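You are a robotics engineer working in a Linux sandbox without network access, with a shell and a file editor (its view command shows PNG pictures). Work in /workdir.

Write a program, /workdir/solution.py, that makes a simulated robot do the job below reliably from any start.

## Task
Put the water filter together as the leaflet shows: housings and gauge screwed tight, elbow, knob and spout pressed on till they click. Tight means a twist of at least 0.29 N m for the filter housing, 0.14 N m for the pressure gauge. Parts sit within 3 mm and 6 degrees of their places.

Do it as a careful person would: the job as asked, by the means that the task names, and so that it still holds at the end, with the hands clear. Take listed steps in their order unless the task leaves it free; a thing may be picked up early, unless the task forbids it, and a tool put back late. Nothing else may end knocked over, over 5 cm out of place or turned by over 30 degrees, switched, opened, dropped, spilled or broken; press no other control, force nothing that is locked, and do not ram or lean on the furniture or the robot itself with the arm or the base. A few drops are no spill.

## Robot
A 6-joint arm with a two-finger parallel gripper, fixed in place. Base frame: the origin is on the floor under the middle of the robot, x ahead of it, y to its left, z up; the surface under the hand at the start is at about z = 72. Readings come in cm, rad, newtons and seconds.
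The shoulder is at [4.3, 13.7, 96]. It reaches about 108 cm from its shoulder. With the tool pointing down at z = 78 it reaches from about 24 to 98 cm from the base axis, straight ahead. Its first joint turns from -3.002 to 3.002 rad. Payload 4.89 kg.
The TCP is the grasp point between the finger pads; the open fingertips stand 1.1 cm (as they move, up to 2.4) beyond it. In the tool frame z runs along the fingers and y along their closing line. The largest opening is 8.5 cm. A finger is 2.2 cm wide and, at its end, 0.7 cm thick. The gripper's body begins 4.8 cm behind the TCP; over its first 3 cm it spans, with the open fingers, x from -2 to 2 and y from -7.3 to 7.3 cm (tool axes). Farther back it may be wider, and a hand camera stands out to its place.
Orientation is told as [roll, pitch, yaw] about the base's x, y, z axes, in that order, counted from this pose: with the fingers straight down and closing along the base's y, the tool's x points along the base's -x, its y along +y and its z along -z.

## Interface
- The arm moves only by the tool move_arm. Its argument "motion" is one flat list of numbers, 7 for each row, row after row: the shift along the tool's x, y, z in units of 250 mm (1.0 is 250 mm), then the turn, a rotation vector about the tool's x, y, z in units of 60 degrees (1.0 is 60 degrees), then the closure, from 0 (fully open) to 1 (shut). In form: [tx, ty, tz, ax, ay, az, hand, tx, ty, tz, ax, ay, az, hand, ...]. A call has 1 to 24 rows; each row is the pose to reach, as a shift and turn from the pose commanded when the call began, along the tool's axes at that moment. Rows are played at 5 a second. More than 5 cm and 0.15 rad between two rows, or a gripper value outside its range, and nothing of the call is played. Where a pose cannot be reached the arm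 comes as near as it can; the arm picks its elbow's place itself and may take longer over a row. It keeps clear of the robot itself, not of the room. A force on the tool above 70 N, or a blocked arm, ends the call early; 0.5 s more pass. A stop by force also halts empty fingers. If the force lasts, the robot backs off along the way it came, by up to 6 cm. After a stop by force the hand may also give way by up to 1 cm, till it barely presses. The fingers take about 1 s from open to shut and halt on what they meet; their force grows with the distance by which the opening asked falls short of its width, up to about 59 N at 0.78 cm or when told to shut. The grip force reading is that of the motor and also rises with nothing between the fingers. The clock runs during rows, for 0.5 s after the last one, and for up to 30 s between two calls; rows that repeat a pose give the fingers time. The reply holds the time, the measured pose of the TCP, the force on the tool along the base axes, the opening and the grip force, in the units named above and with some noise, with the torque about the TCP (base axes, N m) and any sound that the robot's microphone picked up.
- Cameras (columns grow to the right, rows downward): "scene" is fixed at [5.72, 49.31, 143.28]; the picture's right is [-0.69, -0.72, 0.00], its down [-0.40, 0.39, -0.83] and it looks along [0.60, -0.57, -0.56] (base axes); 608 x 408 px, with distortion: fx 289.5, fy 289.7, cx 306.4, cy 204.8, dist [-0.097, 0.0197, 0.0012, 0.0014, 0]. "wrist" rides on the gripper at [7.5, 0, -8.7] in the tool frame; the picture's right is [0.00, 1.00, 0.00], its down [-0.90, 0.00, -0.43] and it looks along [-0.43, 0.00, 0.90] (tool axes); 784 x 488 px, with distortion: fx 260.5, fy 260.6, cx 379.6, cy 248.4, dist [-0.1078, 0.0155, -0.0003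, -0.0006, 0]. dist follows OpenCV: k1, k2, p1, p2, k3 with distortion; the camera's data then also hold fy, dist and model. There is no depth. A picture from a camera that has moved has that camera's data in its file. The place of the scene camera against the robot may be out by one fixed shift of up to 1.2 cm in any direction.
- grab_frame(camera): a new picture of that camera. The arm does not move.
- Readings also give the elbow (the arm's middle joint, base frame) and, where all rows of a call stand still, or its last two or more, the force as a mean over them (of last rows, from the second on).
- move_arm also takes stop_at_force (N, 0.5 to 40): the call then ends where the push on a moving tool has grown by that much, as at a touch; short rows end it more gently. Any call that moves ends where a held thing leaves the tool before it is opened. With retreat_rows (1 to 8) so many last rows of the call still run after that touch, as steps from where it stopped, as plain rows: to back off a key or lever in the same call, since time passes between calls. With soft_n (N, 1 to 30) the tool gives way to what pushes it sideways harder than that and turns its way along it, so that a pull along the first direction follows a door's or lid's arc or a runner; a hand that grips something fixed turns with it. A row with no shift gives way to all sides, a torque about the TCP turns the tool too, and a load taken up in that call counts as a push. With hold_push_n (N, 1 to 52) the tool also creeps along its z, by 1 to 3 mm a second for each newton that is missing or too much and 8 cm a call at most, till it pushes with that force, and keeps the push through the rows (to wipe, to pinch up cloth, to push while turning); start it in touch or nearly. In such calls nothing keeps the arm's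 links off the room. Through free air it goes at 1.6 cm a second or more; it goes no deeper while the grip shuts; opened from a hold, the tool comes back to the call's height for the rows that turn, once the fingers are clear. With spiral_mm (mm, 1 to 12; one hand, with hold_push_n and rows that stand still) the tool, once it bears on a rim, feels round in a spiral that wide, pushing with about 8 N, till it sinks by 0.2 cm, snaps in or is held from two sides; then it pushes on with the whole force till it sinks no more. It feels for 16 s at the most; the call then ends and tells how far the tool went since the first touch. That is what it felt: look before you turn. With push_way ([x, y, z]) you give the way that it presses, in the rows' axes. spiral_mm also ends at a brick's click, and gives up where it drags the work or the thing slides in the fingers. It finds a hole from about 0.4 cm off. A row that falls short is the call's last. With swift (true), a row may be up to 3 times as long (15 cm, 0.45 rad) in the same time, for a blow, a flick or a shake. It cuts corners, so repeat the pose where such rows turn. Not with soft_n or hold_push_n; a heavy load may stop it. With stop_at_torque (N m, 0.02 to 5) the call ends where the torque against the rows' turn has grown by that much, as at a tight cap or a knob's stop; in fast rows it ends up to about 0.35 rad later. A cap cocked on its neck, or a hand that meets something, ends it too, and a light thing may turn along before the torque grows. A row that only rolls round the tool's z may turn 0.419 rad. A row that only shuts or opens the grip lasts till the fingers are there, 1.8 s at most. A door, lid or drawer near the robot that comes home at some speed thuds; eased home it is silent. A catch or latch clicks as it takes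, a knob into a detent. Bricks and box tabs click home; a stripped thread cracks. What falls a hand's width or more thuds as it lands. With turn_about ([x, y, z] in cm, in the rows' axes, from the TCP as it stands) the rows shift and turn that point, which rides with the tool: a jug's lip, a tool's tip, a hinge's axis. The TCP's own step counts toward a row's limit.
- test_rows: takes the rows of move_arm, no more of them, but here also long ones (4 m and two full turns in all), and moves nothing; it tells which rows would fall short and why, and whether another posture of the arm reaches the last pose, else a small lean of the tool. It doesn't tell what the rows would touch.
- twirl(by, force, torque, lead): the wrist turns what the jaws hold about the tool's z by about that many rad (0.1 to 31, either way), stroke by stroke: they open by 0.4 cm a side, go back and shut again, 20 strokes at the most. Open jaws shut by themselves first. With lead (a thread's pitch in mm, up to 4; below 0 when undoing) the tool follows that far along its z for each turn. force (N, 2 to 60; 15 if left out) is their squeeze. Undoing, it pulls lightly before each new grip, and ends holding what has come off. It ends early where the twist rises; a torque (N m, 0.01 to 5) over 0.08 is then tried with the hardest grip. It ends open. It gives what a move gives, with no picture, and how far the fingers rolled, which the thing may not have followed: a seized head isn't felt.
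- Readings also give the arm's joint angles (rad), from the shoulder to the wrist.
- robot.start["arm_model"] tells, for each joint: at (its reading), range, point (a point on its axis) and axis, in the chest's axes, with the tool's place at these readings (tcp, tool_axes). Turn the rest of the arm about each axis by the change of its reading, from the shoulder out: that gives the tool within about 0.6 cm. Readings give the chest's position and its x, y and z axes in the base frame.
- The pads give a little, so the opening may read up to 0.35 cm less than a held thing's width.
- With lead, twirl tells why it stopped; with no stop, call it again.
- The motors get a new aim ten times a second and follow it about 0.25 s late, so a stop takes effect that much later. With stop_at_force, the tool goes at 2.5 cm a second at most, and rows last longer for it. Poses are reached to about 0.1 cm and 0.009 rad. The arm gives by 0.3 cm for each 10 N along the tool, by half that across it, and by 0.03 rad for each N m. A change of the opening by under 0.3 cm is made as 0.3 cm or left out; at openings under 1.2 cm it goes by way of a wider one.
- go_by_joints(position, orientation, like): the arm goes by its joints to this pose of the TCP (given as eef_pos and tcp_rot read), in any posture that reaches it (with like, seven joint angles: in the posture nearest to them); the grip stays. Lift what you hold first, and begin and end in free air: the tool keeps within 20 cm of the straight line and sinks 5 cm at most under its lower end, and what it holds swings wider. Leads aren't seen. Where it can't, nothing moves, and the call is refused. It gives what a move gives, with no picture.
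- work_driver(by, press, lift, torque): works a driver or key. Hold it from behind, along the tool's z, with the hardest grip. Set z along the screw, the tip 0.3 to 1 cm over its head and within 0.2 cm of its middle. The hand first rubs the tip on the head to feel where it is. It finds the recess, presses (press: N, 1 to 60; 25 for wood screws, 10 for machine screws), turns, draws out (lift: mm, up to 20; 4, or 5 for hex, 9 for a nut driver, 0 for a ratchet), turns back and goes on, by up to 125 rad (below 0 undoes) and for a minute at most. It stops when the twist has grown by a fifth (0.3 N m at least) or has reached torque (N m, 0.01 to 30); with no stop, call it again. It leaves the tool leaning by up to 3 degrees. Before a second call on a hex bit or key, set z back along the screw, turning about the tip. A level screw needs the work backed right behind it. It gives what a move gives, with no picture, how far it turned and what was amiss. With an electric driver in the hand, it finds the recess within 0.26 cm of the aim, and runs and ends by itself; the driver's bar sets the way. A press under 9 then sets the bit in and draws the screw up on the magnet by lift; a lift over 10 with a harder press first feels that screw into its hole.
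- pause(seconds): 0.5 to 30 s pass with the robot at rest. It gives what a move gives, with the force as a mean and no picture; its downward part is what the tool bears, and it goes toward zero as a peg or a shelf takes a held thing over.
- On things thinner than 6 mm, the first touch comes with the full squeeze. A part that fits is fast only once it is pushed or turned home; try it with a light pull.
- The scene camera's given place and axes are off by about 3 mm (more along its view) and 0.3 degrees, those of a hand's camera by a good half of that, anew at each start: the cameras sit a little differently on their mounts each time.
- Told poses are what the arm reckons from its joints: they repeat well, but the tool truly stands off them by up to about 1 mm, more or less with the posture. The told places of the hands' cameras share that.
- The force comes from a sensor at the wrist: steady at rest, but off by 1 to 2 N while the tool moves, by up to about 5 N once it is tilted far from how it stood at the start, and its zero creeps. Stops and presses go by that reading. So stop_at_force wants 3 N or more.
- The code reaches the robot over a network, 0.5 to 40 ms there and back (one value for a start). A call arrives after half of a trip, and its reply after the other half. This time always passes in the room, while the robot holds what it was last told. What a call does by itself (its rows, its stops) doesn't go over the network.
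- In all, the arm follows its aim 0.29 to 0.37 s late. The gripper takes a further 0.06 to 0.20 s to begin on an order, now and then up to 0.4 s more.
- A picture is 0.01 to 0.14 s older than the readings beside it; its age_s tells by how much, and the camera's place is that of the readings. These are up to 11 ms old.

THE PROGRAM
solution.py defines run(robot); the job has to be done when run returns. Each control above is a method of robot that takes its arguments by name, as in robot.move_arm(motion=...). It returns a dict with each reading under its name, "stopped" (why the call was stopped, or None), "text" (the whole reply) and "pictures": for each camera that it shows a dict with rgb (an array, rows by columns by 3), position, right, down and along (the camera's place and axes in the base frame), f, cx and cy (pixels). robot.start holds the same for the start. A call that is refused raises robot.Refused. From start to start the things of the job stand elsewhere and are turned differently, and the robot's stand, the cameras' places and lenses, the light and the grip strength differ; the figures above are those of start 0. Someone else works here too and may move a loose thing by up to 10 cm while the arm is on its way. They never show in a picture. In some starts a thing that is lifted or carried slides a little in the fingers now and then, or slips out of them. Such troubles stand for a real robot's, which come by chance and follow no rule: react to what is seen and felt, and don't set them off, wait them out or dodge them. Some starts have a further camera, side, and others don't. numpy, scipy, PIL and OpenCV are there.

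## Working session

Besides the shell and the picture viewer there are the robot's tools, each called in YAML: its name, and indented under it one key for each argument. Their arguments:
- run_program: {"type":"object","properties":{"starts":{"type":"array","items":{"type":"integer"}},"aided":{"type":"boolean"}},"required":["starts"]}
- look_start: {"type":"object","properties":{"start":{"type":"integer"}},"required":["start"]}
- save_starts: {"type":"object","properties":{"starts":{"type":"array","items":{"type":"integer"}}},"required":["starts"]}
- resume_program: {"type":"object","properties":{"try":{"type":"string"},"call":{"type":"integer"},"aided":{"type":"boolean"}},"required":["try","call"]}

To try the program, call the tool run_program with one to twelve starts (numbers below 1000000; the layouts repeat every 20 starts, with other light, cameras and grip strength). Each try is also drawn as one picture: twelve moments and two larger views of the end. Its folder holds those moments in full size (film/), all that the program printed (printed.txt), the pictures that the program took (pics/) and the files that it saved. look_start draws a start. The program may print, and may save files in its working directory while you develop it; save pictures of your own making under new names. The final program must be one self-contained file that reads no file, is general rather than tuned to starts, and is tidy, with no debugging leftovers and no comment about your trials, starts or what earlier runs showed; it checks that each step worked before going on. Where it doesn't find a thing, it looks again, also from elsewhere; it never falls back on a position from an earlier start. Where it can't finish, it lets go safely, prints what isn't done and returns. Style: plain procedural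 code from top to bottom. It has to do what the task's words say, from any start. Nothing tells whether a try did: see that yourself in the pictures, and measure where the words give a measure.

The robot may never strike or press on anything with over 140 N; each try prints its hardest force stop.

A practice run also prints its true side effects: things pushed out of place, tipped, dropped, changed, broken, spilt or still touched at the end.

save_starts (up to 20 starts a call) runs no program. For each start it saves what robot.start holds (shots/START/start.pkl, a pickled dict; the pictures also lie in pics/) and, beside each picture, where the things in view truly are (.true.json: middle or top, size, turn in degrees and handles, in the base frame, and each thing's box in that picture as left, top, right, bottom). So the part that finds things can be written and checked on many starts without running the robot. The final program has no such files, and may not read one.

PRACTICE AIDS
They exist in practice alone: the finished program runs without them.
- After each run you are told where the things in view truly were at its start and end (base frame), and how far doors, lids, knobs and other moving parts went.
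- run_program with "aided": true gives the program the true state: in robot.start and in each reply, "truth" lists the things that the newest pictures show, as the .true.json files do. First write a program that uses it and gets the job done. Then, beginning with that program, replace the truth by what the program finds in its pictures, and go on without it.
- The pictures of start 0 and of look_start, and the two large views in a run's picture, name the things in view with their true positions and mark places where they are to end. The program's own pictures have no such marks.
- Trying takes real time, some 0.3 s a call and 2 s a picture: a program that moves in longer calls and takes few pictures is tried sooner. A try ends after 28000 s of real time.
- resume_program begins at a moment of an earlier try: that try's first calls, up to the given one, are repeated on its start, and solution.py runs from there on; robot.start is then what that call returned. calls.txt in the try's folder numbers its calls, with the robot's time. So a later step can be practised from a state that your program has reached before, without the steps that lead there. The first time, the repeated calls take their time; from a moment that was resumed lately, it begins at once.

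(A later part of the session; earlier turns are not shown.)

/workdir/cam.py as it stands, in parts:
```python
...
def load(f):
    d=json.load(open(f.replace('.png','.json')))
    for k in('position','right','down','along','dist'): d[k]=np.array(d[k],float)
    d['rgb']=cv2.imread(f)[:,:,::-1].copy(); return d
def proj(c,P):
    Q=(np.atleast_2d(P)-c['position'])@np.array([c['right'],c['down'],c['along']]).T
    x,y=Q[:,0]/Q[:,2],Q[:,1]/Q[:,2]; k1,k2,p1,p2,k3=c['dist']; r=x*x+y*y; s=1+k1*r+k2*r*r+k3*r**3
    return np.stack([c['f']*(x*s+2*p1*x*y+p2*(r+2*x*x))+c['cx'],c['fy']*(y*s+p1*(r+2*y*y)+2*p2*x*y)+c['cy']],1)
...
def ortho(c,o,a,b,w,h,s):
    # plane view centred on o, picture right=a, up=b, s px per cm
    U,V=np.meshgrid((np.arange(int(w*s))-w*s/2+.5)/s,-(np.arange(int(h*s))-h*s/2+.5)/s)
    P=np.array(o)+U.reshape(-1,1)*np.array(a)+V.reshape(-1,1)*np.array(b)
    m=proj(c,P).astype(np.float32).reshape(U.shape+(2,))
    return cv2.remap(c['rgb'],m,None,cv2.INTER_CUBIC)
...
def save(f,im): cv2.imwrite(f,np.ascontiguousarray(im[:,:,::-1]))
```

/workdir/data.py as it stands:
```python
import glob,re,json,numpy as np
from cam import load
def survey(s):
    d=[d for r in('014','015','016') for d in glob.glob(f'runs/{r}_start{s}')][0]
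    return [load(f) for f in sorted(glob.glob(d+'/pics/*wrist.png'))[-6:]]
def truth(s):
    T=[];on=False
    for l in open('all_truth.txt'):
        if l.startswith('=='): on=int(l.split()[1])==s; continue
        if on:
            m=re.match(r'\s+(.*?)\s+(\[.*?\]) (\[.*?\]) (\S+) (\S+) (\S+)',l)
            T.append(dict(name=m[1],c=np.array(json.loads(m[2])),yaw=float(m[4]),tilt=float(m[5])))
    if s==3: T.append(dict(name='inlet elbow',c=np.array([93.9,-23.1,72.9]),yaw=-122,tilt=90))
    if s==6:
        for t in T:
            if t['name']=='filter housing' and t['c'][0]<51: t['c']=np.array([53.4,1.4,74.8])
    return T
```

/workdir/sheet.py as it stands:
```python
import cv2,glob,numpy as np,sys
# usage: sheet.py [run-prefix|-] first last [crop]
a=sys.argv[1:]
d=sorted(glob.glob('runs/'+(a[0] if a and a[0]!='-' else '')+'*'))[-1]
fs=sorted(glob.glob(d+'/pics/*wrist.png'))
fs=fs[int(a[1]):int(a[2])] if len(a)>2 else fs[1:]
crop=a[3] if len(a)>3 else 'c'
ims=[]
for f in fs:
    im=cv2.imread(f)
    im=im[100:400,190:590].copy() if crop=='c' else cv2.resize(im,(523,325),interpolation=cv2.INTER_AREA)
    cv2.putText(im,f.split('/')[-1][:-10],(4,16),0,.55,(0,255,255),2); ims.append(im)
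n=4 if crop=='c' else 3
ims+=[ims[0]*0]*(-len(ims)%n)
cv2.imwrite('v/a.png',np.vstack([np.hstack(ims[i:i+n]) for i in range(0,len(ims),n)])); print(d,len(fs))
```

View /workdir/v/a.png

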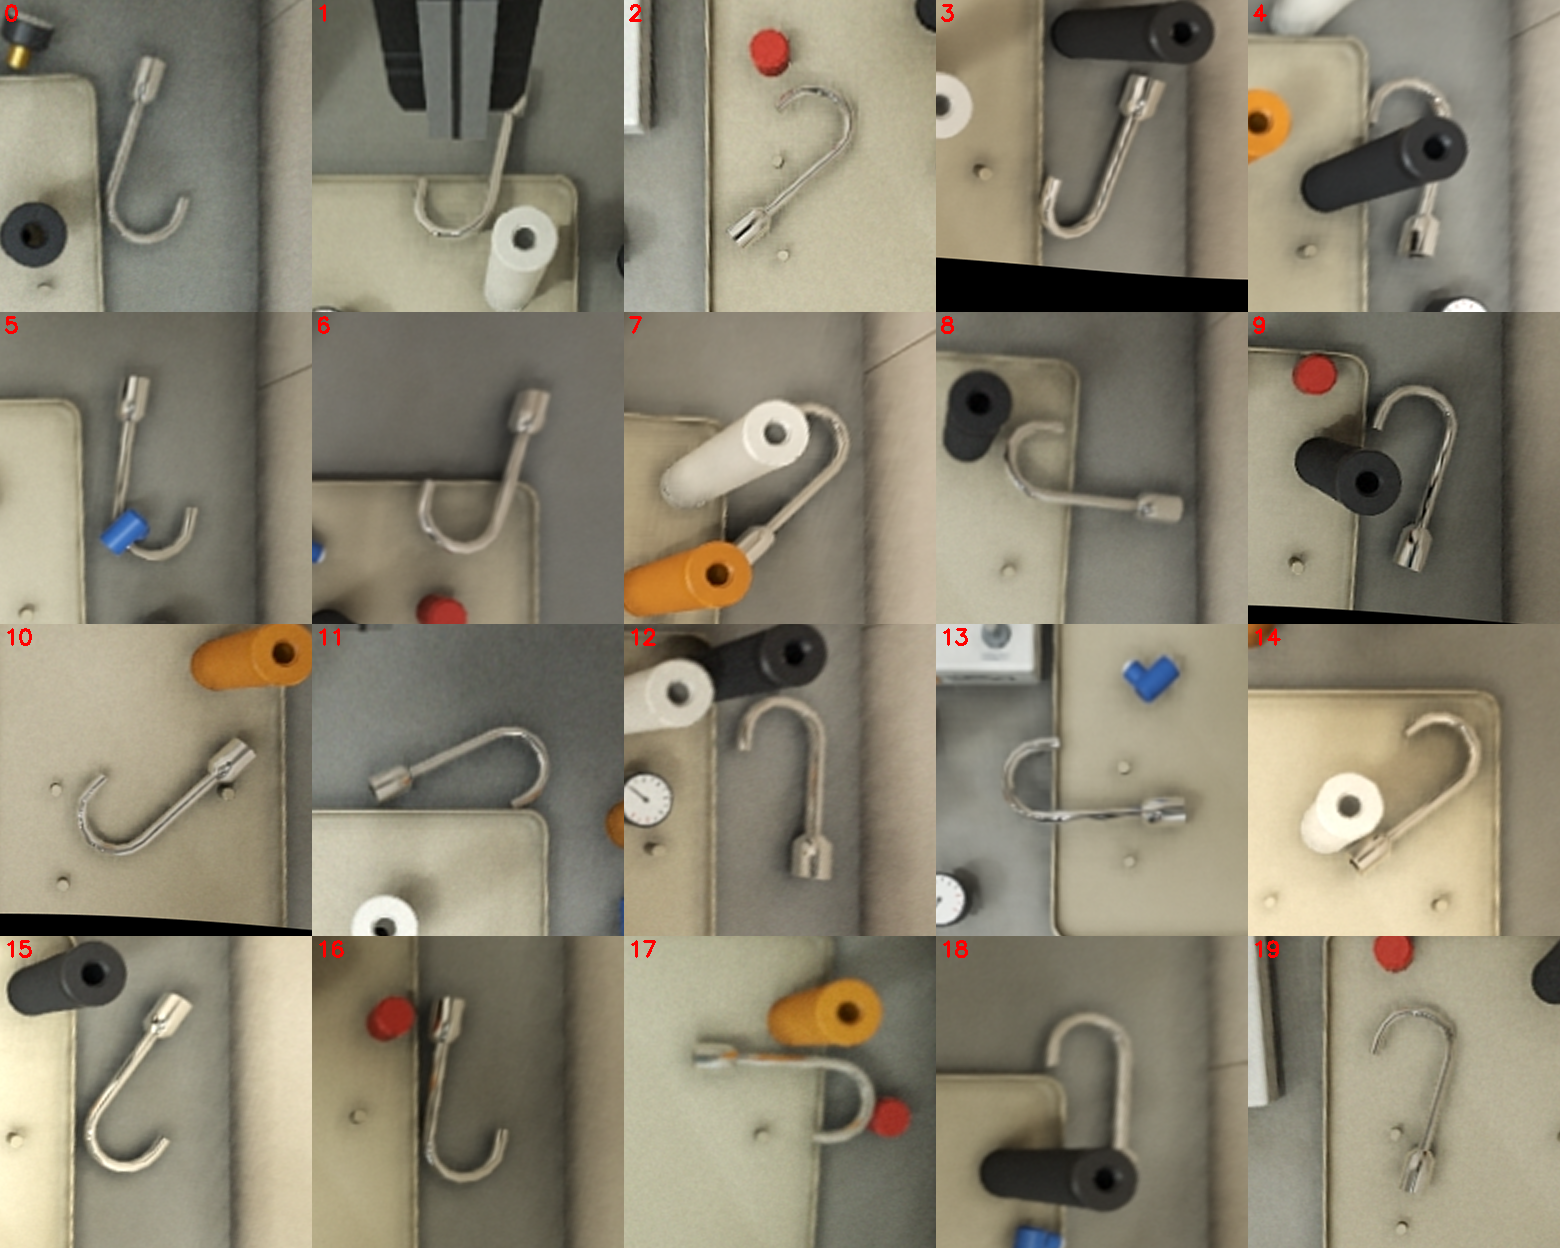

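```bash
cd /workdir; cat > t2.py <<'E'
from cam import *
import data, collections
st=collections.defaultdict(list)
def free(uv): return (uv[:,0]>3)&(uv[:,0]<780)&(uv[:,1]>3)&(uv[:,1]<265)
for s in range(20):
    cs=data.survey(s); T=data.truth(s); b=[t for t in T if 'base' in t['name']][0]['c']
    refs=[]
    for c in cs:
        I=np.log(cv2.GaussianBlur(c['rgb'].astype(np.float32),(0,0),.7)+8)
        def samp(P):
            uv=proj(c,P); ok=free(uv); uv=uv[ok].round().astype(int); return I[uv[:,1],uv[:,0]]
        G=np.stack(np.meshgrid(np.arange(b[0]-45,b[0]-8,1.),np.arange(b[1]-15,b[1]+15,1.),[72]),-1).reshape(-1,3)
        v=samp(G)
        if len(v)<30: continue
        ref=np.median(v,0); refs.append(np.r_[ref.mean(),ref[0]-ref[1],ref[2]-ref[1]])
        def add(n,P):
            v=samp(P)
            if len(v): v=np.median(v,0)-ref; st[n].append([v.mean(),v[0]-v[1],v[2]-v[1]])
        add('basetop',b+[[-1,0,.1],[-1,3,.1],[-1,-3,.1],[-1,7,.1]])
        for t in T:
            n=t['name']
            if n=='housing seal': add(n,t['c']+2.65*np.array([[0,1,0],[0,-1,0],[1,0,0],[-1,0,0]])); add('tray',t['c']+[[-5,0,-1],[-6,0,-1]])
            elif n=='pressure gauge': add('dial',t['c']+[[.8,0,1.7],[0,.8,1.7],[-.8,0,1.7],[0,-.8,1.7]])
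            elif 'cartridge' in n: add(n,t['c']+[[0,0,0],[0,0,-2],[0,0,1]]); add(n+' top',t['c']+[[1.3,0,5.25],[-1.3,0,5.25],[0,1.3,5.25]])
            elif 'housing' in n: add(n+str(int(t['tilt']>45))+str(int(t['c'][2]%1<.5 or t['c'][2]==79)),t['c']+[[0,0,0],[1,0,0],[0,1,0],[-1,0,0],[0,-1,0]])
            elif n in('valve knob','inlet elbow'): add(n,t['c']+[[0,0,0],[.3,0,0],[0,.3,0]])
    r=np.array(refs); print(s,np.exp(r[:,0]).round(),r[:,1:].mean(0).round(3),r[:,1:].std(0).round(3))
for n,v in st.items():
    q=np.percentile(v,[5,50,95],axis=0).round(2); print('%24s'%n,len(v),'L',q[:,0],'r-g',q[:,1],'b-g',q[:,2])
E
python3 t2.py
```

```text
0 [158. 161. 149. 146. 170. 167.] [-0.03  -0.045] [0.004 0.005]
1 [179. 142. 170. 162. 165. 172.] [-0.012 -0.08 ] [0.004 0.007]
2 [177. 148. 149. 138. 146. 147.] [-0.007 -0.066] [0.002 0.006]
3 [183. 171. 180. 164. 170. 176.] [ 0.04  -0.088] [0.012 0.01 ]
4 [202. 202. 200. 188. 179. 216.] [-0.004 -0.043] [0.002 0.005]
5 [178. 154. 162. 147. 166. 175.] [-0.009 -0.065] [0.009 0.006]
6 [193. 173. 160. 110. 117. 135.] [ 0.002 -0.055] [0.024 0.016]
7 [202. 177. 190. 190. 186. 195.] [ 0.029 -0.081] [0.002 0.004]
8 [162. 165. 154. 154. 168. 159.] [ 0.008 -0.072] [0.011 0.006]
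9 [161. 146. 137. 135. 140. 151.] [-0.007 -0.074] [0.003 0.007]
10 [176. 153. 179. 164. 155. 162.] [ 0.015 -0.072] [0.003 0.007]
11 [171. 162. 184. 172. 177. 169.] [-0.022 -0.029] [0.009 0.009]
12 [206. 189. 181. 174. 178. 197.] [ 0.025 -0.082] [0.004 0.007]
13 [159. 155. 170. 143. 137. 147.] [ 0.003 -0.063] [0.012 0.004]
14 [219. 177. 198. 178. 187. 198.] [ 0.04  -0.094] [0.005 0.017]
15 [228. 224. 223. 198. 228. 238.] [ 0.002 -0.079] [0.004 0.009]
16 [163. 139. 140. 157. 137. 158.] [ 0.014 -0.126] [0.003 0.012]
17 [173. 177. 149. 154. 167. 162.] [-0.028 -0.079] [0.004 0.006]
18 [183. 151. 165. 164. 148. 168.] [ 0.022 -0.098] [0.005 0.009]
19 [161. 152. 141. 133. 154. 154.] [ 0.009 -0.101] [0.003 0.011]
        filter housing10 80 L [-0.16 -0.05  0.08] r-g [-0.17 -0.15 -0.11] b-g [0.08 0.11 0.13]
            housing seal 335 L [-1.18 -0.85 -0.51] r-g [-0.02  0.02  0.04] b-g [-0.11 -0.06  0.01]
                    tray 309 L [-0.    0.19  0.32] r-g [-0.03  0.03  0.04] b-g [-0.1  -0.06  0.06]
             inlet elbow 90 L [-0.84 -0.48  0.01] r-g [-0.62 -0.49 -0.21] b-g [0.28 0.55 0.61]
              valve knob 84 L [-0.89 -0.56 -0.14] r-g [0.46 1.01 1.13] b-g [-0.35 -0.13 -0.02]
                 basetop 78 L [0.23 0.33 0.48] r-g [-0.03 -0.01  0.01] b-g [0.01 0.04 0.07]
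        carbon cartridge 64 L [-1.44 -1.18 -1.01] r-g [-0.04 -0.01  0.02] b-g [0.   0.04 0.07]
        filter housing01 153 L [-0.49 -0.15  0.15] r-g [-0.17 -0.12 -0.06] b-g [-0.    0.04  0.09]
        filter housing11 39 L [-0.34 -0.07  0.09] r-g [-0.18 -0.13 -0.12] b-g [0.06 0.09 0.13]
                    dial 83 L [0.1  0.34 0.44] r-g [-0.04 -0.01  0.02] b-g [0.02 0.05 0.09]
      sediment cartridge 79 L [-0.17  0.18  0.34] r-g [-0.01  0.01  0.05] b-g [-0.12 -0.01  0.04]
  sediment cartridge top 71 L [0.09 0.32 0.45] r-g [-0.02  0.    0.02] b-g [-0.02  0.02  0.07]
      softener cartridge 74 L [-0.81 -0.5  -0.22] r-g [0.3  0.44 0.53] b-g [-0.99 -0.92 -0.63]
  softener cartridge top 61 L [-0.54 -0.27  0.04] r-g [0.2  0.31 0.44] b-g [-1.02 -0.91 -0.48]
    carbon cartridge top 47 L [-1.33 -1.09 -0.88] r-g [-0.02  0.02  0.04] b-g [-0.02  0.02  0.06]
```

```bash
cd /workdir; python3 - <<'E'
from cam import *
import data
ims=[]
for s in range(20):
    cs=data.survey(s); T=data.truth(s)
    for t in T:
        if 'filter housing' in t['name'] and t['tilt']>45:
            best=[]
            for c in cs:
                uv=proj(c,t['c']+[5,0,0])[0]; uv0=proj(c,t['c']-[7,0,0])[0]
                best.append(np.linalg.norm(c['position']-t['c'])+(50 if uv[1]>290 and abs(uv[0]-380)<(uv[1]-240)*1.3 else 0)+(50 if uv0[1]<0 else 0))
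            c=cs[np.argmin(best)]
            im=ortho(c,t['c'],[0,-1,0],[1,0,0],20,20,13)
            cv2.putText(im,'%d %d'%(s,t['yaw']),(4,20),0,.7,(255,0,0),2); ims.append(im)
ims+=[ims[0]*0]*(-len(ims)%6)
save('v/a.png',np.vstack([np.hstack(ims[i:i+6]) for i in range(0,len(ims),6)]))
E
```

```text
(no output)
```

View /workdir/v/a.png

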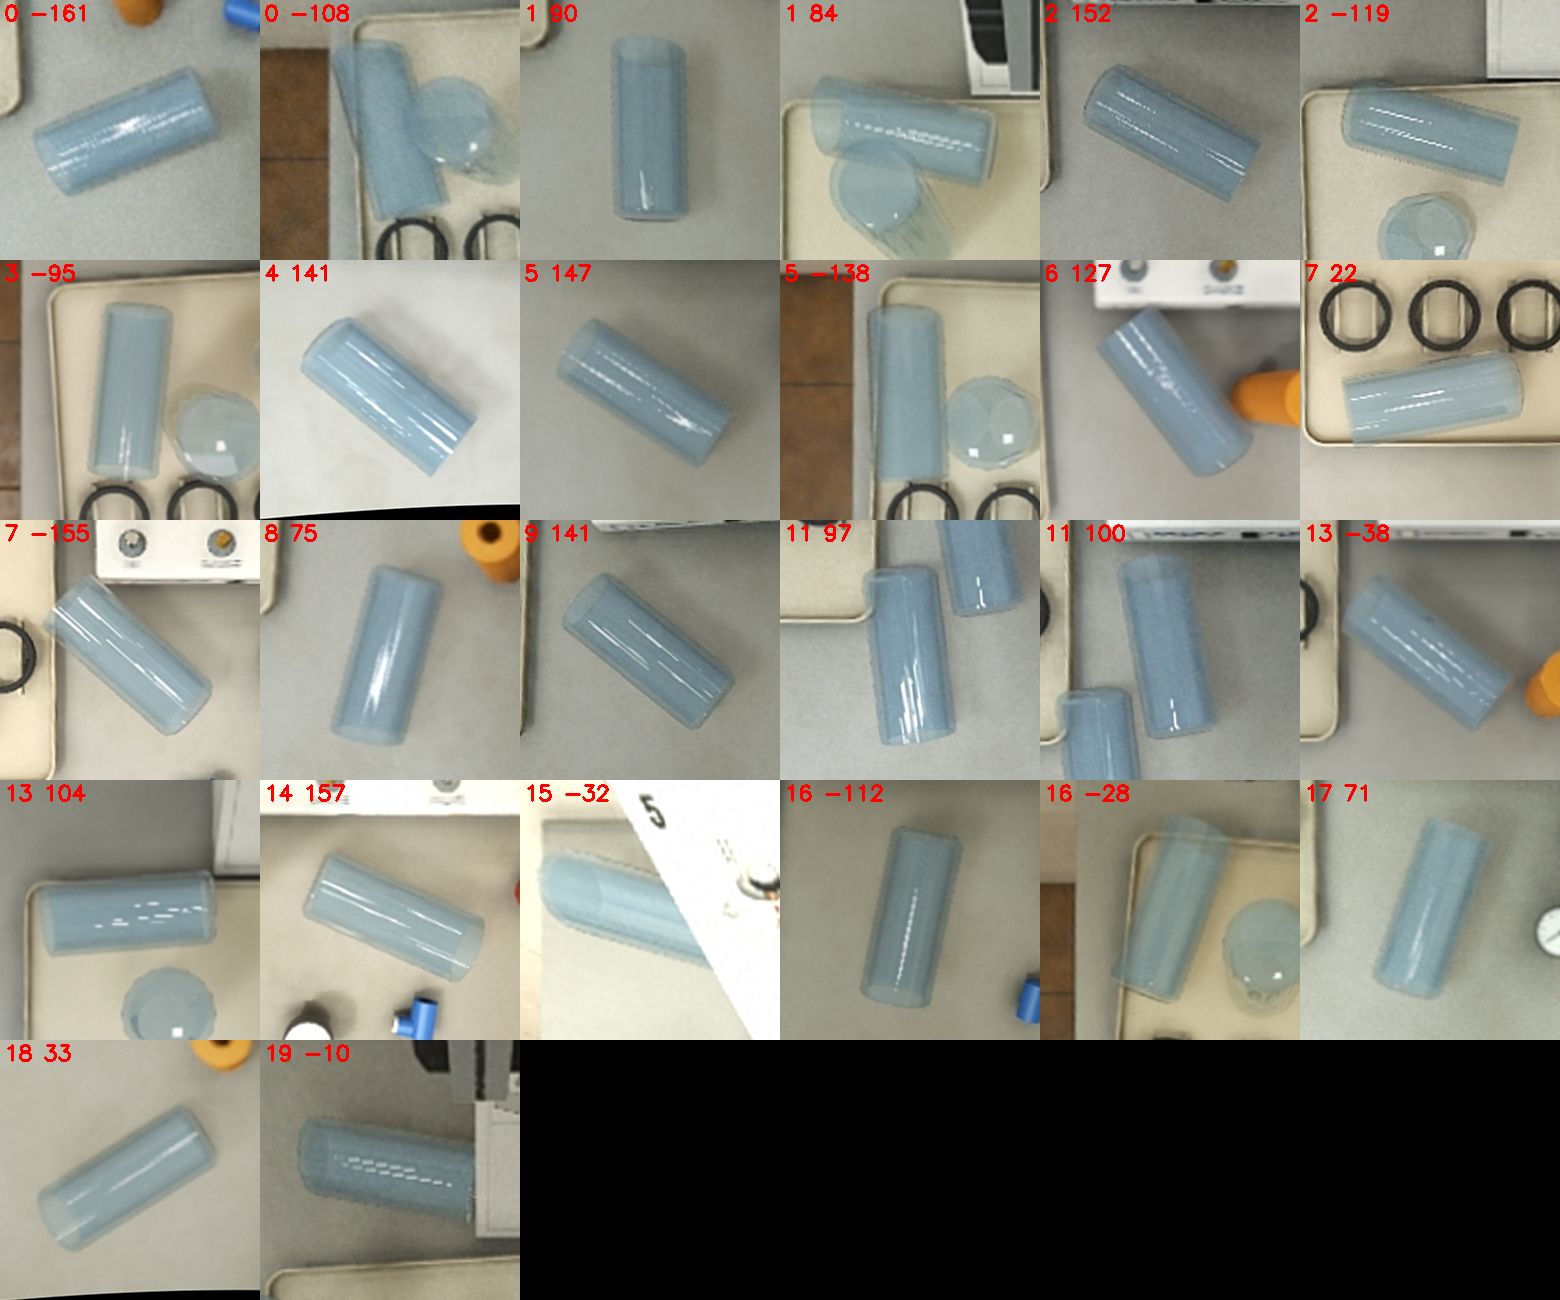

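```bash
cd /workdir; for d in runs/00[2-9]_start2 runs/01[0-3]_start2; do echo $d $(ls $d/pics/*wrist.png | wc -l); done; python3 sheet.py 003 1 19 f
```

```text
runs/002_start2 12
runs/003_start2 14
runs/004_start2 6
runs/005_start2 17
runs/006_start2 11
runs/007_start2 4
runs/008_start2 0
runs/009_start2 0
runs/010_start2 8
runs/011_start2 3
runs/012_start2 8
runs/013_start2 0
runs/003_start2 13ls: cannot access 'runs/008_start2/pics/*wrist.png': No such file or directory
ls: cannot access 'runs/009_start2/pics/*wrist.png': No such file or directory
ls: cannot access 'runs/013_start2/pics/*wrist.png': No such file or directory
```

View /workdir/v/a.png

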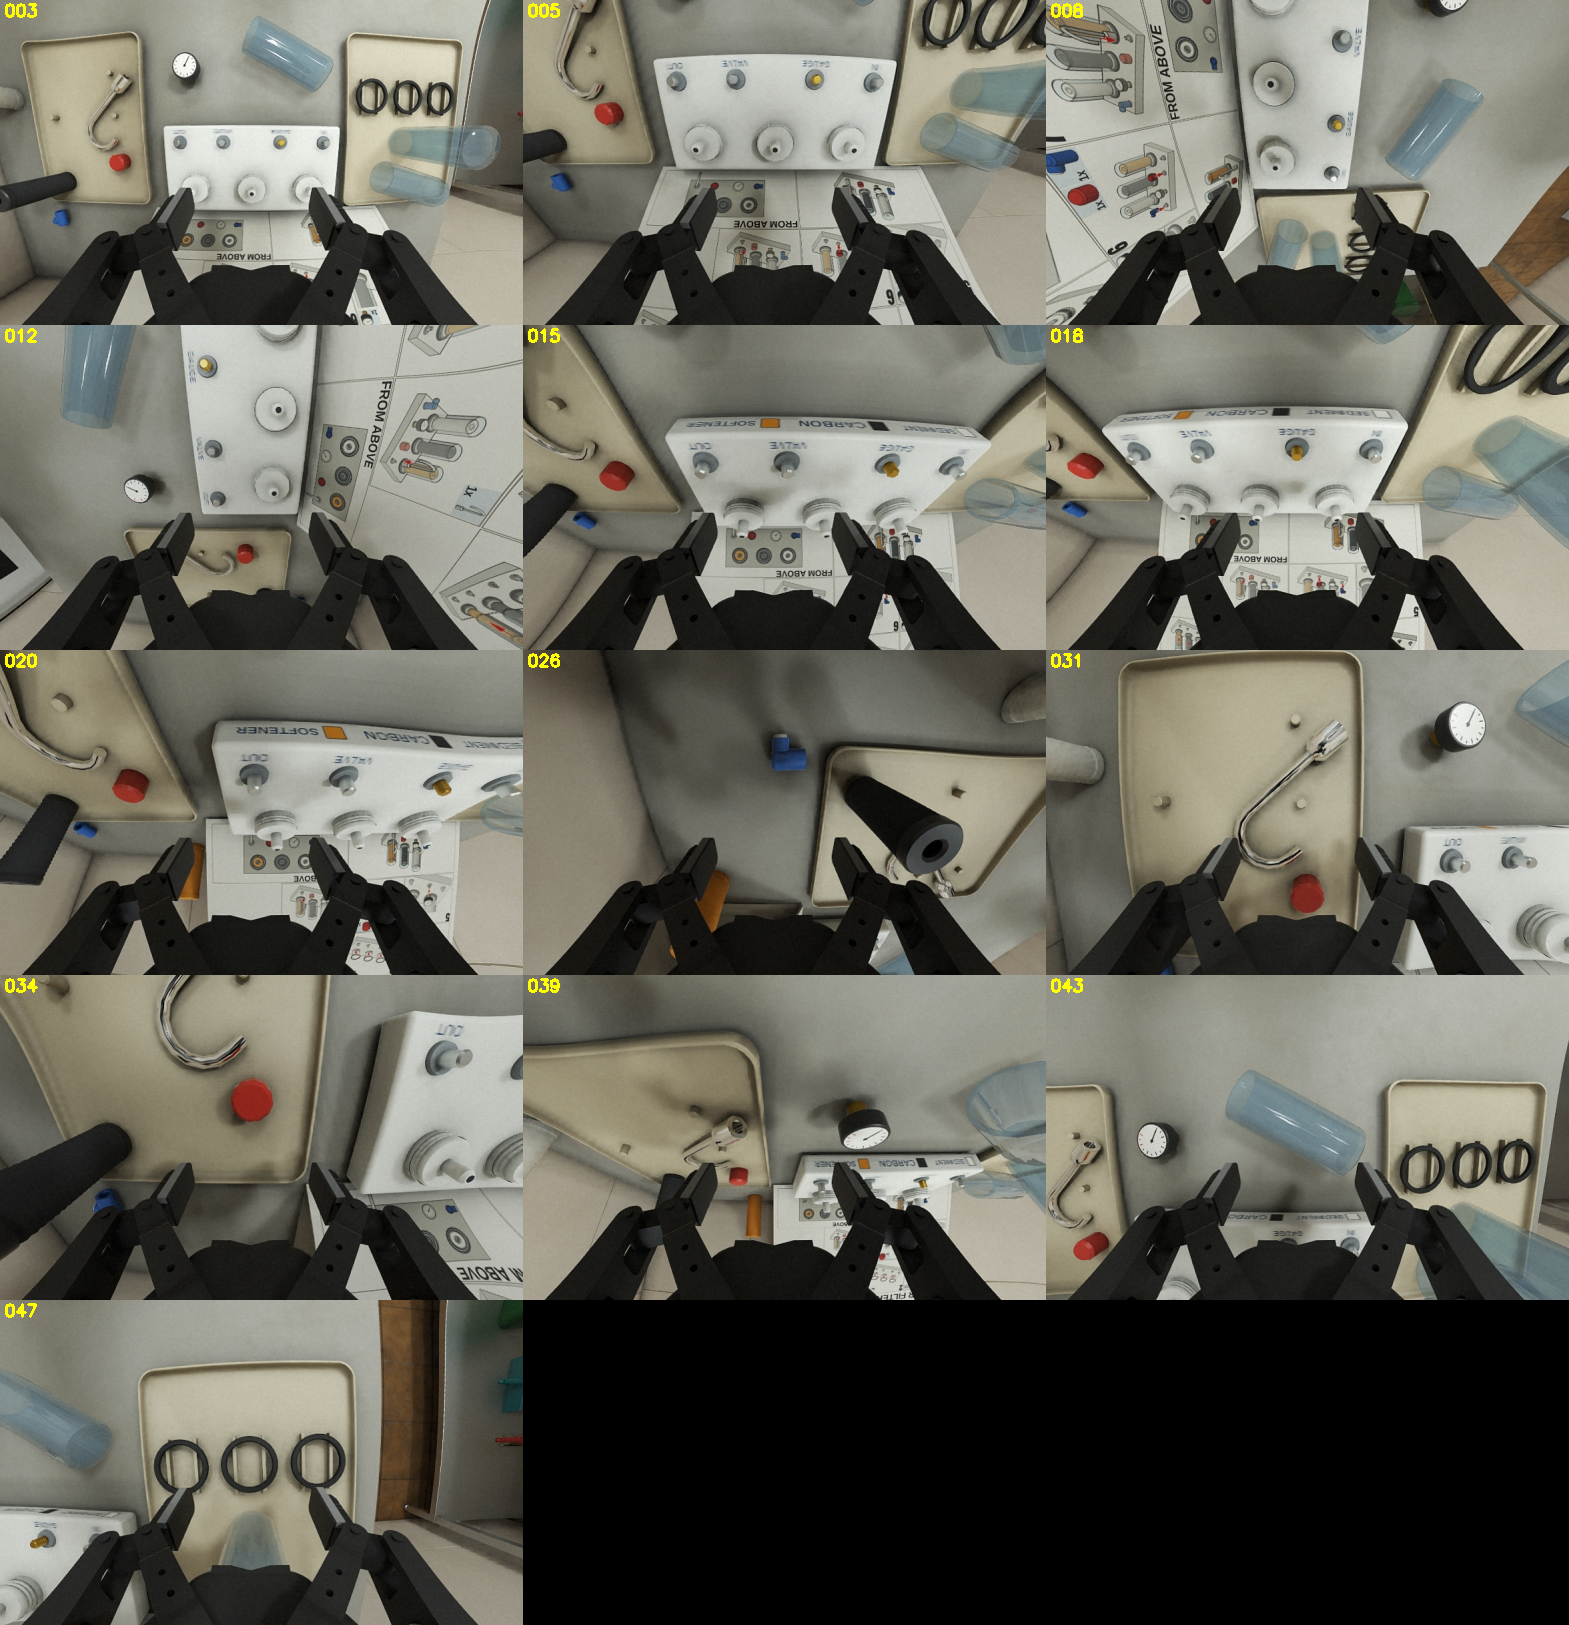

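```bash
mkdir -p /workdir/src; cd /workdir; cat > src/a_geometry.py <<'E'
"""Puts the water filter together. Lengths are in cm, angles in rad, poses are 4 x 4 matrices."""
from functools import lru_cache
from itertools import product
from types import SimpleNamespace

import cv2
import numpy as np
from scipy.ndimage import gaussian_filter1d, map_coordinates
from scipy.spatial.transform import Rotation

# ---------------------------------------------------------------- geometry

X, Y, Z = np.eye(3)
DEG = np.pi / 180


def shift(x=0.0, y=0.0, z=0.0):
    pose = np.eye(4)
    pose[:3, 3] = x, y, z
    return pose


def turn(vector):
    pose = np.eye(4)
    pose[:3, :3] = Rotation.from_rotvec(vector).as_matrix()
    return pose


def about(point, vector):
    return shift(*point) @ turn(vector) @ shift(*-np.asarray(point))


def apply(pose, points):
    return np.asarray(points) @ pose[:3, :3].T + pose[:3, 3]


def unit(vectors):
    return vectors / np.maximum(np.linalg.norm(vectors, axis=-1, keepdims=True), 1e-9)


def wrap(angle):
    return (angle + np.pi) % (2 * np.pi) - np.pi


def ramp(value, low, high):
    return np.clip((value - low) / (high - low), 0, 1)


def heading(pose):
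    return np.arctan2(pose[1, 0], pose[0, 0])


def grid(*axes):
    return np.stack(np.meshgrid(*axes, indexing="ij"), -1).astype(float)


def circle(count):
    angles = np.arange(count) * 2 * np.pi / count
    return np.c_[np.cos(angles), np.sin(angles), np.zeros(count)]


# A solid is a pose and half sizes: (radius, half length) for a rod, three of them for a block.

def rod(start, end, radius):
    start, end = np.array(start, float), np.array(end, float)
    pose = shift(*(start + end) / 2)
    pose[:3, :3] = Rotation.align_vectors([unit(end - start)], [Z])[0].as_matrix()
    return pose, np.array([radius, np.linalg.norm(end - start) / 2])


def post(radius, foot, top, x=0.0, y=0.0):
    return rod((x, y, foot), (x, y, top), radius)


def block(low, high):
    low, high = np.array(low, float), np.array(high, float)
    return shift(*(low + high) / 2), (high - low) / 2


def tube(points, radius):
    return [rod(a, b, radius) for a, b in zip(points, points[1:])]


def placed(pose, solids):
    return [(pose @ own, half) for own, half in solids]


def distance(points, solids):
    """Signed distance from each point to the nearest solid."""
    nearest = np.full(points.shape[:-1], 99.0)
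    for pose, half in solids:
        x, y, z = np.moveaxis(abs((points - pose[:3, 3]) @ pose[:3, :3]), -1, 0)
        over = [np.hypot(x, y) - half[0]] if len(half) == 2 else [x - half[0], y - half[1]]
        over.append(z - half[-1])
        outside = np.sqrt(sum(np.maximum(gap, 0) ** 2 for gap in over))
        nearest = np.minimum(nearest, outside + np.minimum(np.maximum.reduce(over), 0))
    return nearest


def corners(solid, count=16):
    pose, half = solid
    if len(half) == 3:
        return apply(pose, np.array(list(product((-1, 0, 1), repeat=3))) * half)
    return apply(pose, np.vstack([circle(count) * half[0] + end * half[1] * Z for end in (-1, 0, 1)]))


def outline_points(solids):
    return np.vstack([corners(solid) for solid in solids])


# ---------------------------------------------------------------- the things

TABLE = 72.0
TABLE_WIDTH, TABLE_DEPTH = 96.3, 79.0
LEAFLET_WIDTH, LEAFLET_DEPTH, LEAFLET_HEIGHT = 42.0, 19.3, 26.5

# The base and the trays are described with x to the back, y to the left and true heights.
NECKS = [(2.7, 8.8), (2.7, 0.0), (2.7, -8.8)]
PORTS = {"elbow": (-4.5, 11.2), "gauge": (-4.5, 4.4), "knob": (-4.5, -4.4), "spout": (-4.5, -11.2)}
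BASE_TOP, NECK_TOP, SPIGOT_TOP, FLANGE_TOP, STUD_TOP = 75.5, 77.0, 78.8, 75.8, 76.9
BASE_BODY = [block((-7, -14, TABLE), (7, 14, BASE_TOP))]
BASE_STUDS = [post(0.5, BASE_TOP, STUD_TOP, *port) for port in PORTS.values()]
BASE_NECKS = [post(radius, BASE_TOP, top, *neck) for neck in NECKS
              for radius, top in ((2.25, NECK_TOP), (0.6, SPIGOT_TOP))]
BASE_MARKS = ([post(1.09, BASE_TOP - 0.02, BASE_TOP + 0.05, *port) for port in PORTS.values()]
              + [post(0.278, SPIGOT_TOP, SPIGOT_TOP + 0.02, *neck) for neck in NECKS])
TRAY = [block((-15, -11.5, TABLE), (15, 11.5, 72.6))]
TRAY += [block((x - 0.4, -11.5, TABLE), (x + 0.4, 11.5, 73.5)) for x in (-14.6, 14.6)]
TRAY += [block((-15, y - 0.4, TABLE), (15, y + 0.4, 73.5)) for y in (-11.1, 11.1)]
TRAY_PEGS = [post(0.5, TABLE, 73.9, x, y) for x, y in ((-1.3, 5.4), (-1.3, -7.6), (-8.3, 5.4))]

# A part has its origin in the middle of its mouth, z along its axis and x toward its outlet.
HOOK = [np.array([2.75 - 2.75 * np.cos(a), 0, 10.5 + 2.75 * np.sin(a)]) for a in np.linspace(0, np.pi, 9)]
RING = [point * 2.65 + 0.25 * Z for point in circle(16)]
CARTRIDGES = ["sediment", "carbon", "softener"]
SHAPES = {
    "seal": tube(RING + RING[:1], 0.25),
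    "housing": [post(2.8, 0, 12.9)],
    "gauge": [post(2.0, 1.4, 3.4), post(0.85, 0, 1.4)],
    "knob": [post(1.5, 0, 2.2)],
    "elbow": [post(1.0, 0, 3.2), rod((0, 0, 2.4), (2.0, 0, 2.4), 0.75)],
    "spout": [post(1.1, 0, 2.6)] + tube([2.6 * Z] + HOOK + [HOOK[-1] - 0.8 * Z], 0.5),
    **{kind: [post(1.95, 0, 10.5)] for kind in CARTRIDGES},
}

# What the program knows of the arm and of the room at this moment.
arm = SimpleNamespace()
world = SimpleNamespace()


def solids_of(parts):
    return [solid for part in parts for solid in placed(part.pose, SHAPES[part.kind])]


def middle(kind):
    points = outline_points(SHAPES[kind])
    return (points.min(0) + points.max(0)) / 2


def centre(part):
    return apply(part.pose, middle(part.kind))


def base_solids():
    return placed(world.base, BASE_BODY + BASE_NECKS + BASE_STUDS)


E
cat > src/b_arm.py <<'E'
# ---------------------------------------------------------------- the arm's shape and reach

SHOULDER = np.array([6.0, 0.0, 96.0])
UPPER_ARM, FOREARM, SIDE_OFFSET, WRIST_LINK, WRIST_TO_TCP = 42.5, 39.2, 13.3, 10.0, 24.2
ROLL_LIMIT = 2.98
FULL_OPENING = 8.5
DOWN = np.diag([-1.0, 1.0, -1.0, 1.0])


def tip_depth(opening):
    """How far the fingertips stand beyond the TCP."""
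    return 1.1 + 5.7 * (np.sqrt(1 - ((opening / 2 - 0.5) / 5.7) ** 2) - 0.755)


@lru_cache(maxsize=None)
def hand_spheres(opening):
    """Rows of x, y, z and radius in the tool frame: fingers first, then the body and the camera."""
    tip, inner = tip_depth(opening), opening / 2
    finger = [(x, inner + y, tip, 0) for x in (-1.1, 0, 1.1) for y in (0, 0.7)]
    for back, radius in ((0.4, 0.38), (0.95, 0.45), (1.55, 0.54), (2.25, 0.63), (3.0, 0.7)):
        finger += [(x * (1.1 - radius), inner + radius, tip - back, radius) for x in (-1, 0, 1)]
    joint = np.array([inner + 2.3, tip - 4.9])
    knuckle = np.array([5.45 + 0.15 * opening, -6.75 - 0.38 * opening])
    for y, z in [(inner + 1.2, tip - 4.0), *np.linspace(joint, knuckle, 4)]:
        finger += [(x, y, z, 0.9) for x in (-0.45, 0.45)]
    for y, z in np.linspace((inner + 0.9, tip - 5.2), (1.3, -8.0), 3):
        finger += [(x, y, z, 1.0) for x in (-1, 1)]
    body = [(0, y, z, 2.0) for y in (-1.8, 0, 1.8) for z in (-6.8, -9.2)]
    body += [(x, y, -11.3, 1.0) for x, y, _ in circle(12) * 2.75]
    body += [(0, 0, z, 4.0) for z in (-14.5, -17.5, -21.0, -24.2)]
    body += [(x, y, z, 0.7) for x in (6.8, 9.3) for y in (-0.7, 0.7) for z in (-8.8, -11.1)]
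    body += [(8.0, 0, -10.0, 1.6), (5.0, 0, -12.0, 1.3), (-4.4, 0, -9.5, 1.3), (-4.4, 0, -11.7, 1.3)]
    body += [(-5.25, y, z, 0.5) for y in (-0.85, 0.85) for z in (-8.65, -10.6, -12.55)]
    return np.array(finger + [(x, -y, z, r) for x, y, z, r in finger] + body, float)


def posture(poses):
    """Inverse kinematics of the elbow-up posture: reachability, joint angles and spheres on the arm."""
    wrist = poses[:, :3, 3] - WRIST_TO_TCP * poses[:, :3, 2] - SHOULDER
    span = np.maximum(np.hypot(wrist[:, 0], wrist[:, 1]), SIDE_OFFSET + 1)
    pan = np.arctan2(wrist[:, 1], wrist[:, 0]) - np.arcsin(SIDE_OFFSET / span)
    ahead, left = np.c_[np.cos(pan), np.sin(pan), 0 * pan], np.c_[-np.sin(pan), np.cos(pan), 0 * pan]
    local = np.stack([ahead, left, 0 * ahead + Z], 1) @ (poses @ DOWN)[:, :3, :3]
    pitch, roll = np.arctan2(local[:, 0, 2], local[:, 2, 2]), -np.arctan2(local[:, 1, 0], local[:, 1, 1])
    out = np.sqrt(span ** 2 - SIDE_OFFSET ** 2) - WRIST_LINK * np.cos(pitch)
    rise = wrist[:, 2] + WRIST_LINK * np.sin(pitch)
    bend = np.arccos(np.clip((out ** 2 + rise ** 2 - UPPER_ARM ** 2 - FOREARM ** 2) / (2 * UPPER_ARM * FOREARM), -1, 1))
    lift = np.arctan2(out, rise) - np.arctan2(FOREARM * np.sin(bend), UPPER_ARM + FOREARM * np.cos(bend))
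    reachable = (bend > 0.3) & (out > 24) & (abs(roll) < ROLL_LIMIT)
    elbow = SHOULDER + UPPER_ARM * (np.sin(lift)[:, None] * ahead + np.cos(lift)[:, None] * Z)
    joint = SHOULDER + out[:, None] * ahead + rise[:, None] * Z
    links = [elbow + (joint - elbow) * share for share in (0, 0.4, 0.6, 0.8)]
    links += [joint + side * left for side in (-2.0, 2.0, 7.5, SIDE_OFFSET)]
    links.append((joint + SIDE_OFFSET * left + wrist + SHOULDER) / 2)
    return SimpleNamespace(reachable=reachable, pan=pan, bend=bend, roll=roll, links=np.stack(links, 1))


LINK_RADII = np.array([7.0, 4.5, 4.5, 4.5, 4.5, 4.5, 4.5, 4.8, 4.5])


E
cat > src/c_vision.py <<'E'
# ---------------------------------------------------------------- pictures

def make_view(camera, tool, opening):
    pose = shift(*camera["position"])
    pose[:3, :3] = np.transpose([camera["right"], camera["down"], camera["along"]])
    rgb = cv2.GaussianBlur(np.asarray(camera["rgb"], np.float32), (0, 0), 0.6)
    lens = np.array([[camera["f"], 0, camera["cx"]], [0, camera["fy"], camera["cy"]], [0, 0, 1]])
    view = SimpleNamespace(told=pose, tool=tool, rgb=rgb, lens=lens, dist=np.array(camera["dist"], float), maps={})
    rows, columns = rgb.shape[:2]
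    pixels = grid(np.arange(1.5, rows, 4), np.arange(1.5, columns, 4))[..., ::-1]
    flat = cv2.undistortPointsIter(pixels.reshape(-1, 1, 2), lens, view.dist, None, None, (3, 30, 1e-6))[:, 0]
    rays = unit(np.c_[flat, np.ones(len(flat))])
    spheres = hand_spheres(round(opening, 1))
    spheres = spheres[(spheres[:, 0] < 3) & (spheres[:, 2] > -11)]
    places = apply(np.linalg.inv(camera_pose(view)) @ tool, spheres[:, :3])
    along = rays @ places.T
    covered = ((along > 0) & ((places ** 2).sum(1) - along ** 2 < (spheres[:, 3] + 0.3) ** 2)).any(1)
    view.hand = cv2.resize(covered.reshape(pixels.shape[:2]).astype(np.uint8), (columns, rows))
    view.hand[:3] = view.hand[-3:] = view.hand[:, :3] = view.hand[:, -3:] = 1
    return view


def camera_pose(view):
    return view.told @ world.mount


def pixels_of(view, local):
    """Pixels of points given in the camera's frame; far outside the picture for those out of its field."""
    depth = np.maximum(local[..., 2], 1e-3)
    x, y = local[..., 0] / depth, local[..., 1] / depth
    k1, k2, p1, p2, k3 = view.dist
    square = x * x + y * y
    scale = 1 + square * (k1 + square * (k2 + square * k3))
    bent = np.stack([x * scale + 2 * p1 * x * y + p2 * (square + 2 * x * x),
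                     y * scale + p1 * (square + 2 * y * y) + 2 * p2 * x * y], -1)
    bent = np.where(square[..., None] < 5, bent, 2 * unit(np.stack([x, y], -1)))
    return bent * np.diag(view.lens)[:2] + view.lens[:2, 2]


def project(view, points):
    return pixels_of(view, apply(np.linalg.inv(camera_pose(view)), points))


def sample(image, pixels, outside=0.0):
    return map_coordinates(image, [pixels[..., 1], pixels[..., 0]], output=np.float32, order=1, cval=outside)


def seen_values(view, image, points):
    pixels = project(view, points)
    return sample(image, pixels)[sample(view.hand, pixels, 1) == 0]


def raw_tones(view):
    """Log brightness, redness and blueness of each pixel."""
    red, green, blue = np.moveaxis(np.log(view.rgb + 8), -1, 0)
    return (red + green + blue) / 3, red - green, blue - green


def learn_colour_cast(views):
    """The bare front of the table serves as the grey card."""
    points = grid(np.arange(37, 50), np.arange(-30, 30), [TABLE])
    world.cast = [np.median(np.concatenate([seen_values(view, raw_tones(view)[i], points) for view in views]))
                  for i in (1, 2)]


def tones(view):
    if "tones" not in view.maps:
        light, red, blue = raw_tones(view)
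        level = np.percentile(seen_values(view, light, grid(np.arange(35, 100), np.arange(-45, 45), [TABLE])), 45)
        view.maps["tones"] = [light - level] + [cv2.GaussianBlur(tone - cast, (0, 0), 0.8)
                                                for tone, cast in zip((red, blue), world.cast)]
    return view.maps["tones"]


def likeness(view, kind):
    """How much each pixel looks like a thing of that kind, from 0 to 1."""
    if kind not in view.maps:
        light, red, blue = tones(view)
        plain = 1 - ramp(np.hypot(red, blue), 0.2, 0.35)
        dark = ramp(-light, 0.4, 0.85) * plain
        white = ramp(light, -0.05, 0.25) * ramp(blue - red, -0.07, -0.01) * ramp(red, -0.1, -0.05)
        if kind == "knob":
            image = ramp(red + 0.7 * blue, 0.25, 0.6)
        elif kind == "softener":
            image = ramp(-blue - 0.5 * red, 0.25, 0.55)
        elif kind == "elbow":
            image = ramp(blue - red, 0.35, 0.75)
        elif kind == "housing":
            image = ramp(-red, 0.025, 0.11) * (1 - ramp(blue - red, 0.45, 0.7))
        elif kind == "tray":
            image = ramp(red - blue, 0.02, 0.08) * plain
        elif kind in ("seal", "carbon"):
            image = dark
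        elif kind in ("sediment", "base"):
            image = white
        elif kind == "gauge":
            image = np.maximum(dark, white)
        else:
            smooth = cv2.GaussianBlur(light, (0, 0), 0.7)
            slope = np.hypot(*np.gradient(smooth))
            image = ramp(cv2.GaussianBlur(slope, (0, 0), 1.2), 0.008, 0.05)
        view.maps[kind] = image.astype(np.float32)
    return view.maps[kind]


def blind_mask(view, solids):
    """Pixels that show the hand or one of these solids."""
    mask = np.zeros_like(view.hand)
    for solid in solids:
        cv2.fillConvexPoly(mask, cv2.convexHull(project(view, corners(solid)).round().astype(np.int32)), 1)
    return cv2.dilate(mask, np.ones((5, 5), np.uint8)) | view.hand


def fuse(views, images, masks, points, doubt=0.3):
    """Mean of what the views show at these points in space, and how many views see each of them."""
    total = count = 0
    for view, image, mask in zip(views, images, masks):
        pixels = project(view, points).astype(np.float32)
        free = 1.0 - cv2.remap(mask, pixels, None, cv2.INTER_NEAREST, borderValue=1)
        total = total + free * cv2.remap(image, pixels, None, cv2.INTER_LINEAR)
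        count = count + free
    return (total / (count + doubt)).astype(np.float32), count


# ---------------------------------------------------------------- fitting shapes to edges

def silhouette(solids, eye):
    """Points on the outlines of rods as seen from the eye: places, tangents and the middles of their rods."""
    found = []
    for pose, (radius, half) in solids:
        x, y, z = apply(np.linalg.inv(pose), eye)
        if radius < 0.55 and half > 0.1:
            rims = np.zeros((0, 3))
        else:
            rims = circle(int(12 + 10 * radius))
        for end in (-1, 1):
            edge = rims[(rims @ (x, y, 0) > radius) != (end * z > half)]
            found.append((pose, edge * radius + end * half * Z, np.cross(Z, edge)))
        if np.hypot(x, y) > radius:
            count = int(half / 0.25) + 1
            heights = (np.arange(count) + 0.5) * 2 * half / count - half
            for angle in np.arctan2(y, x) + np.array([-1, 1]) * np.arccos(radius / np.hypot(x, y)):
                side = radius * np.array([np.cos(angle), np.sin(angle), 0])
                found.append((pose, side + heights[:, None] * Z, np.tile(Z, (count, 1))))
    return (np.vstack([apply(pose, points) for pose, points, _ in found]),
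            np.vstack([tangents @ pose[:3, :3].T for pose, _, tangents in found]),
            np.vstack([np.tile(pose[:3, 3], (len(points), 1)) for pose, points, _ in found]))


def outer_edge(view, solids, mask):
    """The stretches of the solids' outline that stand against the background: places, pixels and normals."""
    points, tangents, middles = silhouette(solids, camera_pose(view)[:3, 3])
    pixels = project(view, points)
    normals = unit(project(view, points + 0.01 * tangents) - pixels)[:, ::-1] * (1, -1)
    normals *= np.sign(((pixels - project(view, middles)) * normals).sum(1))[:, None]
    keep = (sample(mask, pixels, 1) == 0) & (sample(mask, pixels + 2 * normals, 1) == 0)
    if len(solids) > 1:
        own = np.zeros_like(mask)
        for solid in solids:
            hull = cv2.convexHull((project(view, corners(solid)) * 16).astype(np.int32))
            cv2.fillConvexPoly(own, hull, 1, shift=4)
        keep &= sample(own, pixels + 2.5 * normals) < 0.5
    return points[keep], pixels[keep], normals[keep]


def edge_strengths(view, kind, pixels, normals, steps, fine):
    """Along each normal, how much each step looks like the border of a thing of that kind."""
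    line = pixels[:, None] + steps[None, :, None] * normals[:, None]

    def slope(image):
        return gaussian_filter1d(sample(image, line), 0.7 / (steps[1] - steps[0]), order=1) / (steps[1] - steps[0])

    if kind == "base":
        return slope(view.rgb[..., 1]) / 25
    contrast = np.sqrt(sum(slope(view.rgb[..., i]) ** 2 for i in range(3))) / 25
    if kind in ("spout", "sediment"):
        return contrast
    falling = -4 * slope(likeness(view, kind))
    return np.sqrt(contrast * np.maximum(falling, 0)) if fine else falling


def find_edges(view, kind, pixels, normals, reach):
    """Offset in pixels to the best edge within reach along each normal, and its weight."""
    steps = np.linspace(-reach - 2, reach + 2, 41)
    strength = edge_strengths(view, kind, pixels, normals, steps, reach < 3.5)
    best = np.where(abs(steps) <= reach, strength * (1 - 0.5 * (steps / reach) ** 2), -9).argmax(1)
    before, peak, after = (strength[np.arange(len(best)), best + i] for i in (-1, 0, 1))
    between = np.clip(0.5 * (before - after) / np.minimum(before - 2 * peak + after, -1e-6), -1, 1)
    return steps[best] + between * (steps[1] - steps[0]), ramp(peak, 0.06, 0.3)


def fit_shape(kind, solids, pose, views, masks, spread, reach, calibrate=False):
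    """Moves the pose till the outline lies on edges in all views; returns it and the share of outline borne out.

    spread tells how far the pose may be off in its own axes: three shifts and three turns about its middle.
    With calibrate, the camera's seat on the hand is corrected as well.
    """
    pivot = outline_points(solids).mean(0)
    stiffness = 1 / np.r_[spread, [0.5, 0.5, 0.5, 0.005, 0.005, 0.005] if calibrate else [1e-6] * 6] ** 2
    moved, support = np.zeros(12), 0.0
    for share in (1, 0.7, 0.5, 0.3, 0.2, 0.1, 0, 0):
        rows, misses, weights, hits = [], [], [], []
        for view, mask in zip(views, masks):
            points, pixels, normals = outer_edge(view, placed(pose, solids), mask)
            if len(points) < 5:
                continue
            to_camera = np.linalg.inv(camera_pose(view))
            local = apply(to_camera, points)
            scale = view.lens[0, 0] / np.linalg.norm(local, axis=1).mean()
            span = max(share * reach * scale, 2.0 + 0.03 * scale)
            miss, weight = find_edges(view, kind, pixels, normals, span)
            pull = np.stack([((pixels_of(view, local + 0.01 * axis) - pixels) * normals).sum(1) * 100
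                             for axis in (X, Y, Z)], 1)
            own_pull = pull @ (to_camera @ pose)[:3, :3]
            lever = apply(np.linalg.inv(pose), points) - pivot
            rows.append(np.c_[own_pull, np.cross(lever, own_pull), -pull, -np.cross(local, pull)] / span)
            misses.append(miss / span)
            weights.append(weight)
            hits.append(weight * np.exp(-0.5 * (miss / (0.7 + 0.04 * scale)) ** 2))
        if not rows:
            return pose, 0.0
        rows, misses, weights, hits = (np.concatenate(item) for item in (rows, misses, weights, hits))
        step, width = np.zeros(12), 1.0
        for _ in range(4):
            trust = weights / (1 + ((misses - rows @ step) / width) ** 2)
            step = np.linalg.solve((rows.T * trust) @ rows + np.diag(stiffness),
                                   (rows.T * trust) @ misses - stiffness * moved)
            width = max(width / 2, 0.25)
        moved += step
        pose = pose @ shift(*step[:3]) @ about(pivot, step[3:6])
        if calibrate:
            world.mount = world.mount @ shift(*step[6:9]) @ turn(step[9:])
        support = hits.sum() / (len(hits) + 10)
    return pose, support


E
cat > build.sh <<'E'
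#!/bin/sh
cat /workdir/src/[a-z]_*.py > /workdir/sol.py
E
chmod +x build.sh; ./build.sh
cat > dev.py <<'E'
import sol, numpy as np, cv2, glob
from sol import *
import data, cam
MOUNT_T=np.eye(4); MOUNT_T[:3,3]=[7.5,0,-8.7]
a=unit(np.array([-0.43,0,0.90])); MOUNT_T[:3,:3]=np.c_[Y,np.cross(a,Y),a]
def view_of(c,opening=0.):
    T=shift(*c['position']); T[:3,:3]=np.c_[c['right'],c['down'],c['along']]
    return make_view(c,T@np.linalg.inv(MOUNT_T),opening)
def survey_views(s):
    world.mount=np.eye(4); vs=[view_of(c) for c in data.survey(s)]; learn_colour_cast(vs); return vs
def draw(view,solids,im=None,col=(0,255,0),z=1):
    im=view.rgb.astype(np.uint8).copy() if im is None else im
    p,uv,n=outer_edge(view,solids,view.hand*0)
    for u in uv: cv2.circle(im,tuple(((u+.5)*z-.5).round().astype(int)),0 if z==1 else 1,col,-1)
    return im
def crop(view,P,solids,size=60,z=4):
    u=project(view,P).round().astype(int)
    im=cv2.resize(view.rgb.astype(np.uint8),None,fx=z,fy=z,interpolation=cv2.INTER_CUBIC)
    for s in solids: im=draw(view,s,im,z=z)
    return cv2.getRectSubPix(im,(size*z,size*z),(float(u[0]*z),float(u[1]*z)))
def sheet(ims,n,f='v/a.png'):
    ims=list(ims); ims+=[ims[0]*0]*(-len(ims)%n)
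    cam.save(f,np.vstack([np.hstack(ims[i:i+n]) for i in range(0,len(ims),n)]))
E
cat > t3.py <<'E'
from dev import *
vs=survey_views(4); v=vs[4]
ims=[]
im=v.rgb.astype(np.uint8).copy(); im[cv2.Canny(v.hand*255,50,100)>0]=(0,255,0); ims.append(im)
c=cam.load('runs/003_start2/pics/047_wrist.png'); v2=view_of(c,8.5); im=v2.rgb.astype(np.uint8).copy(); im[cv2.Canny(v2.hand*255,50,100)>0]=(0,255,0); ims.append(im)
v=vs[5]
for k in ('housing','tray','seal','base','gauge','spout'): ims.append(np.repeat((likeness(v,k)*255).astype(np.uint8)[...,None],3,2))
sheet(ims,2)
E
python3 t3.py
```

```text
(no output)
```

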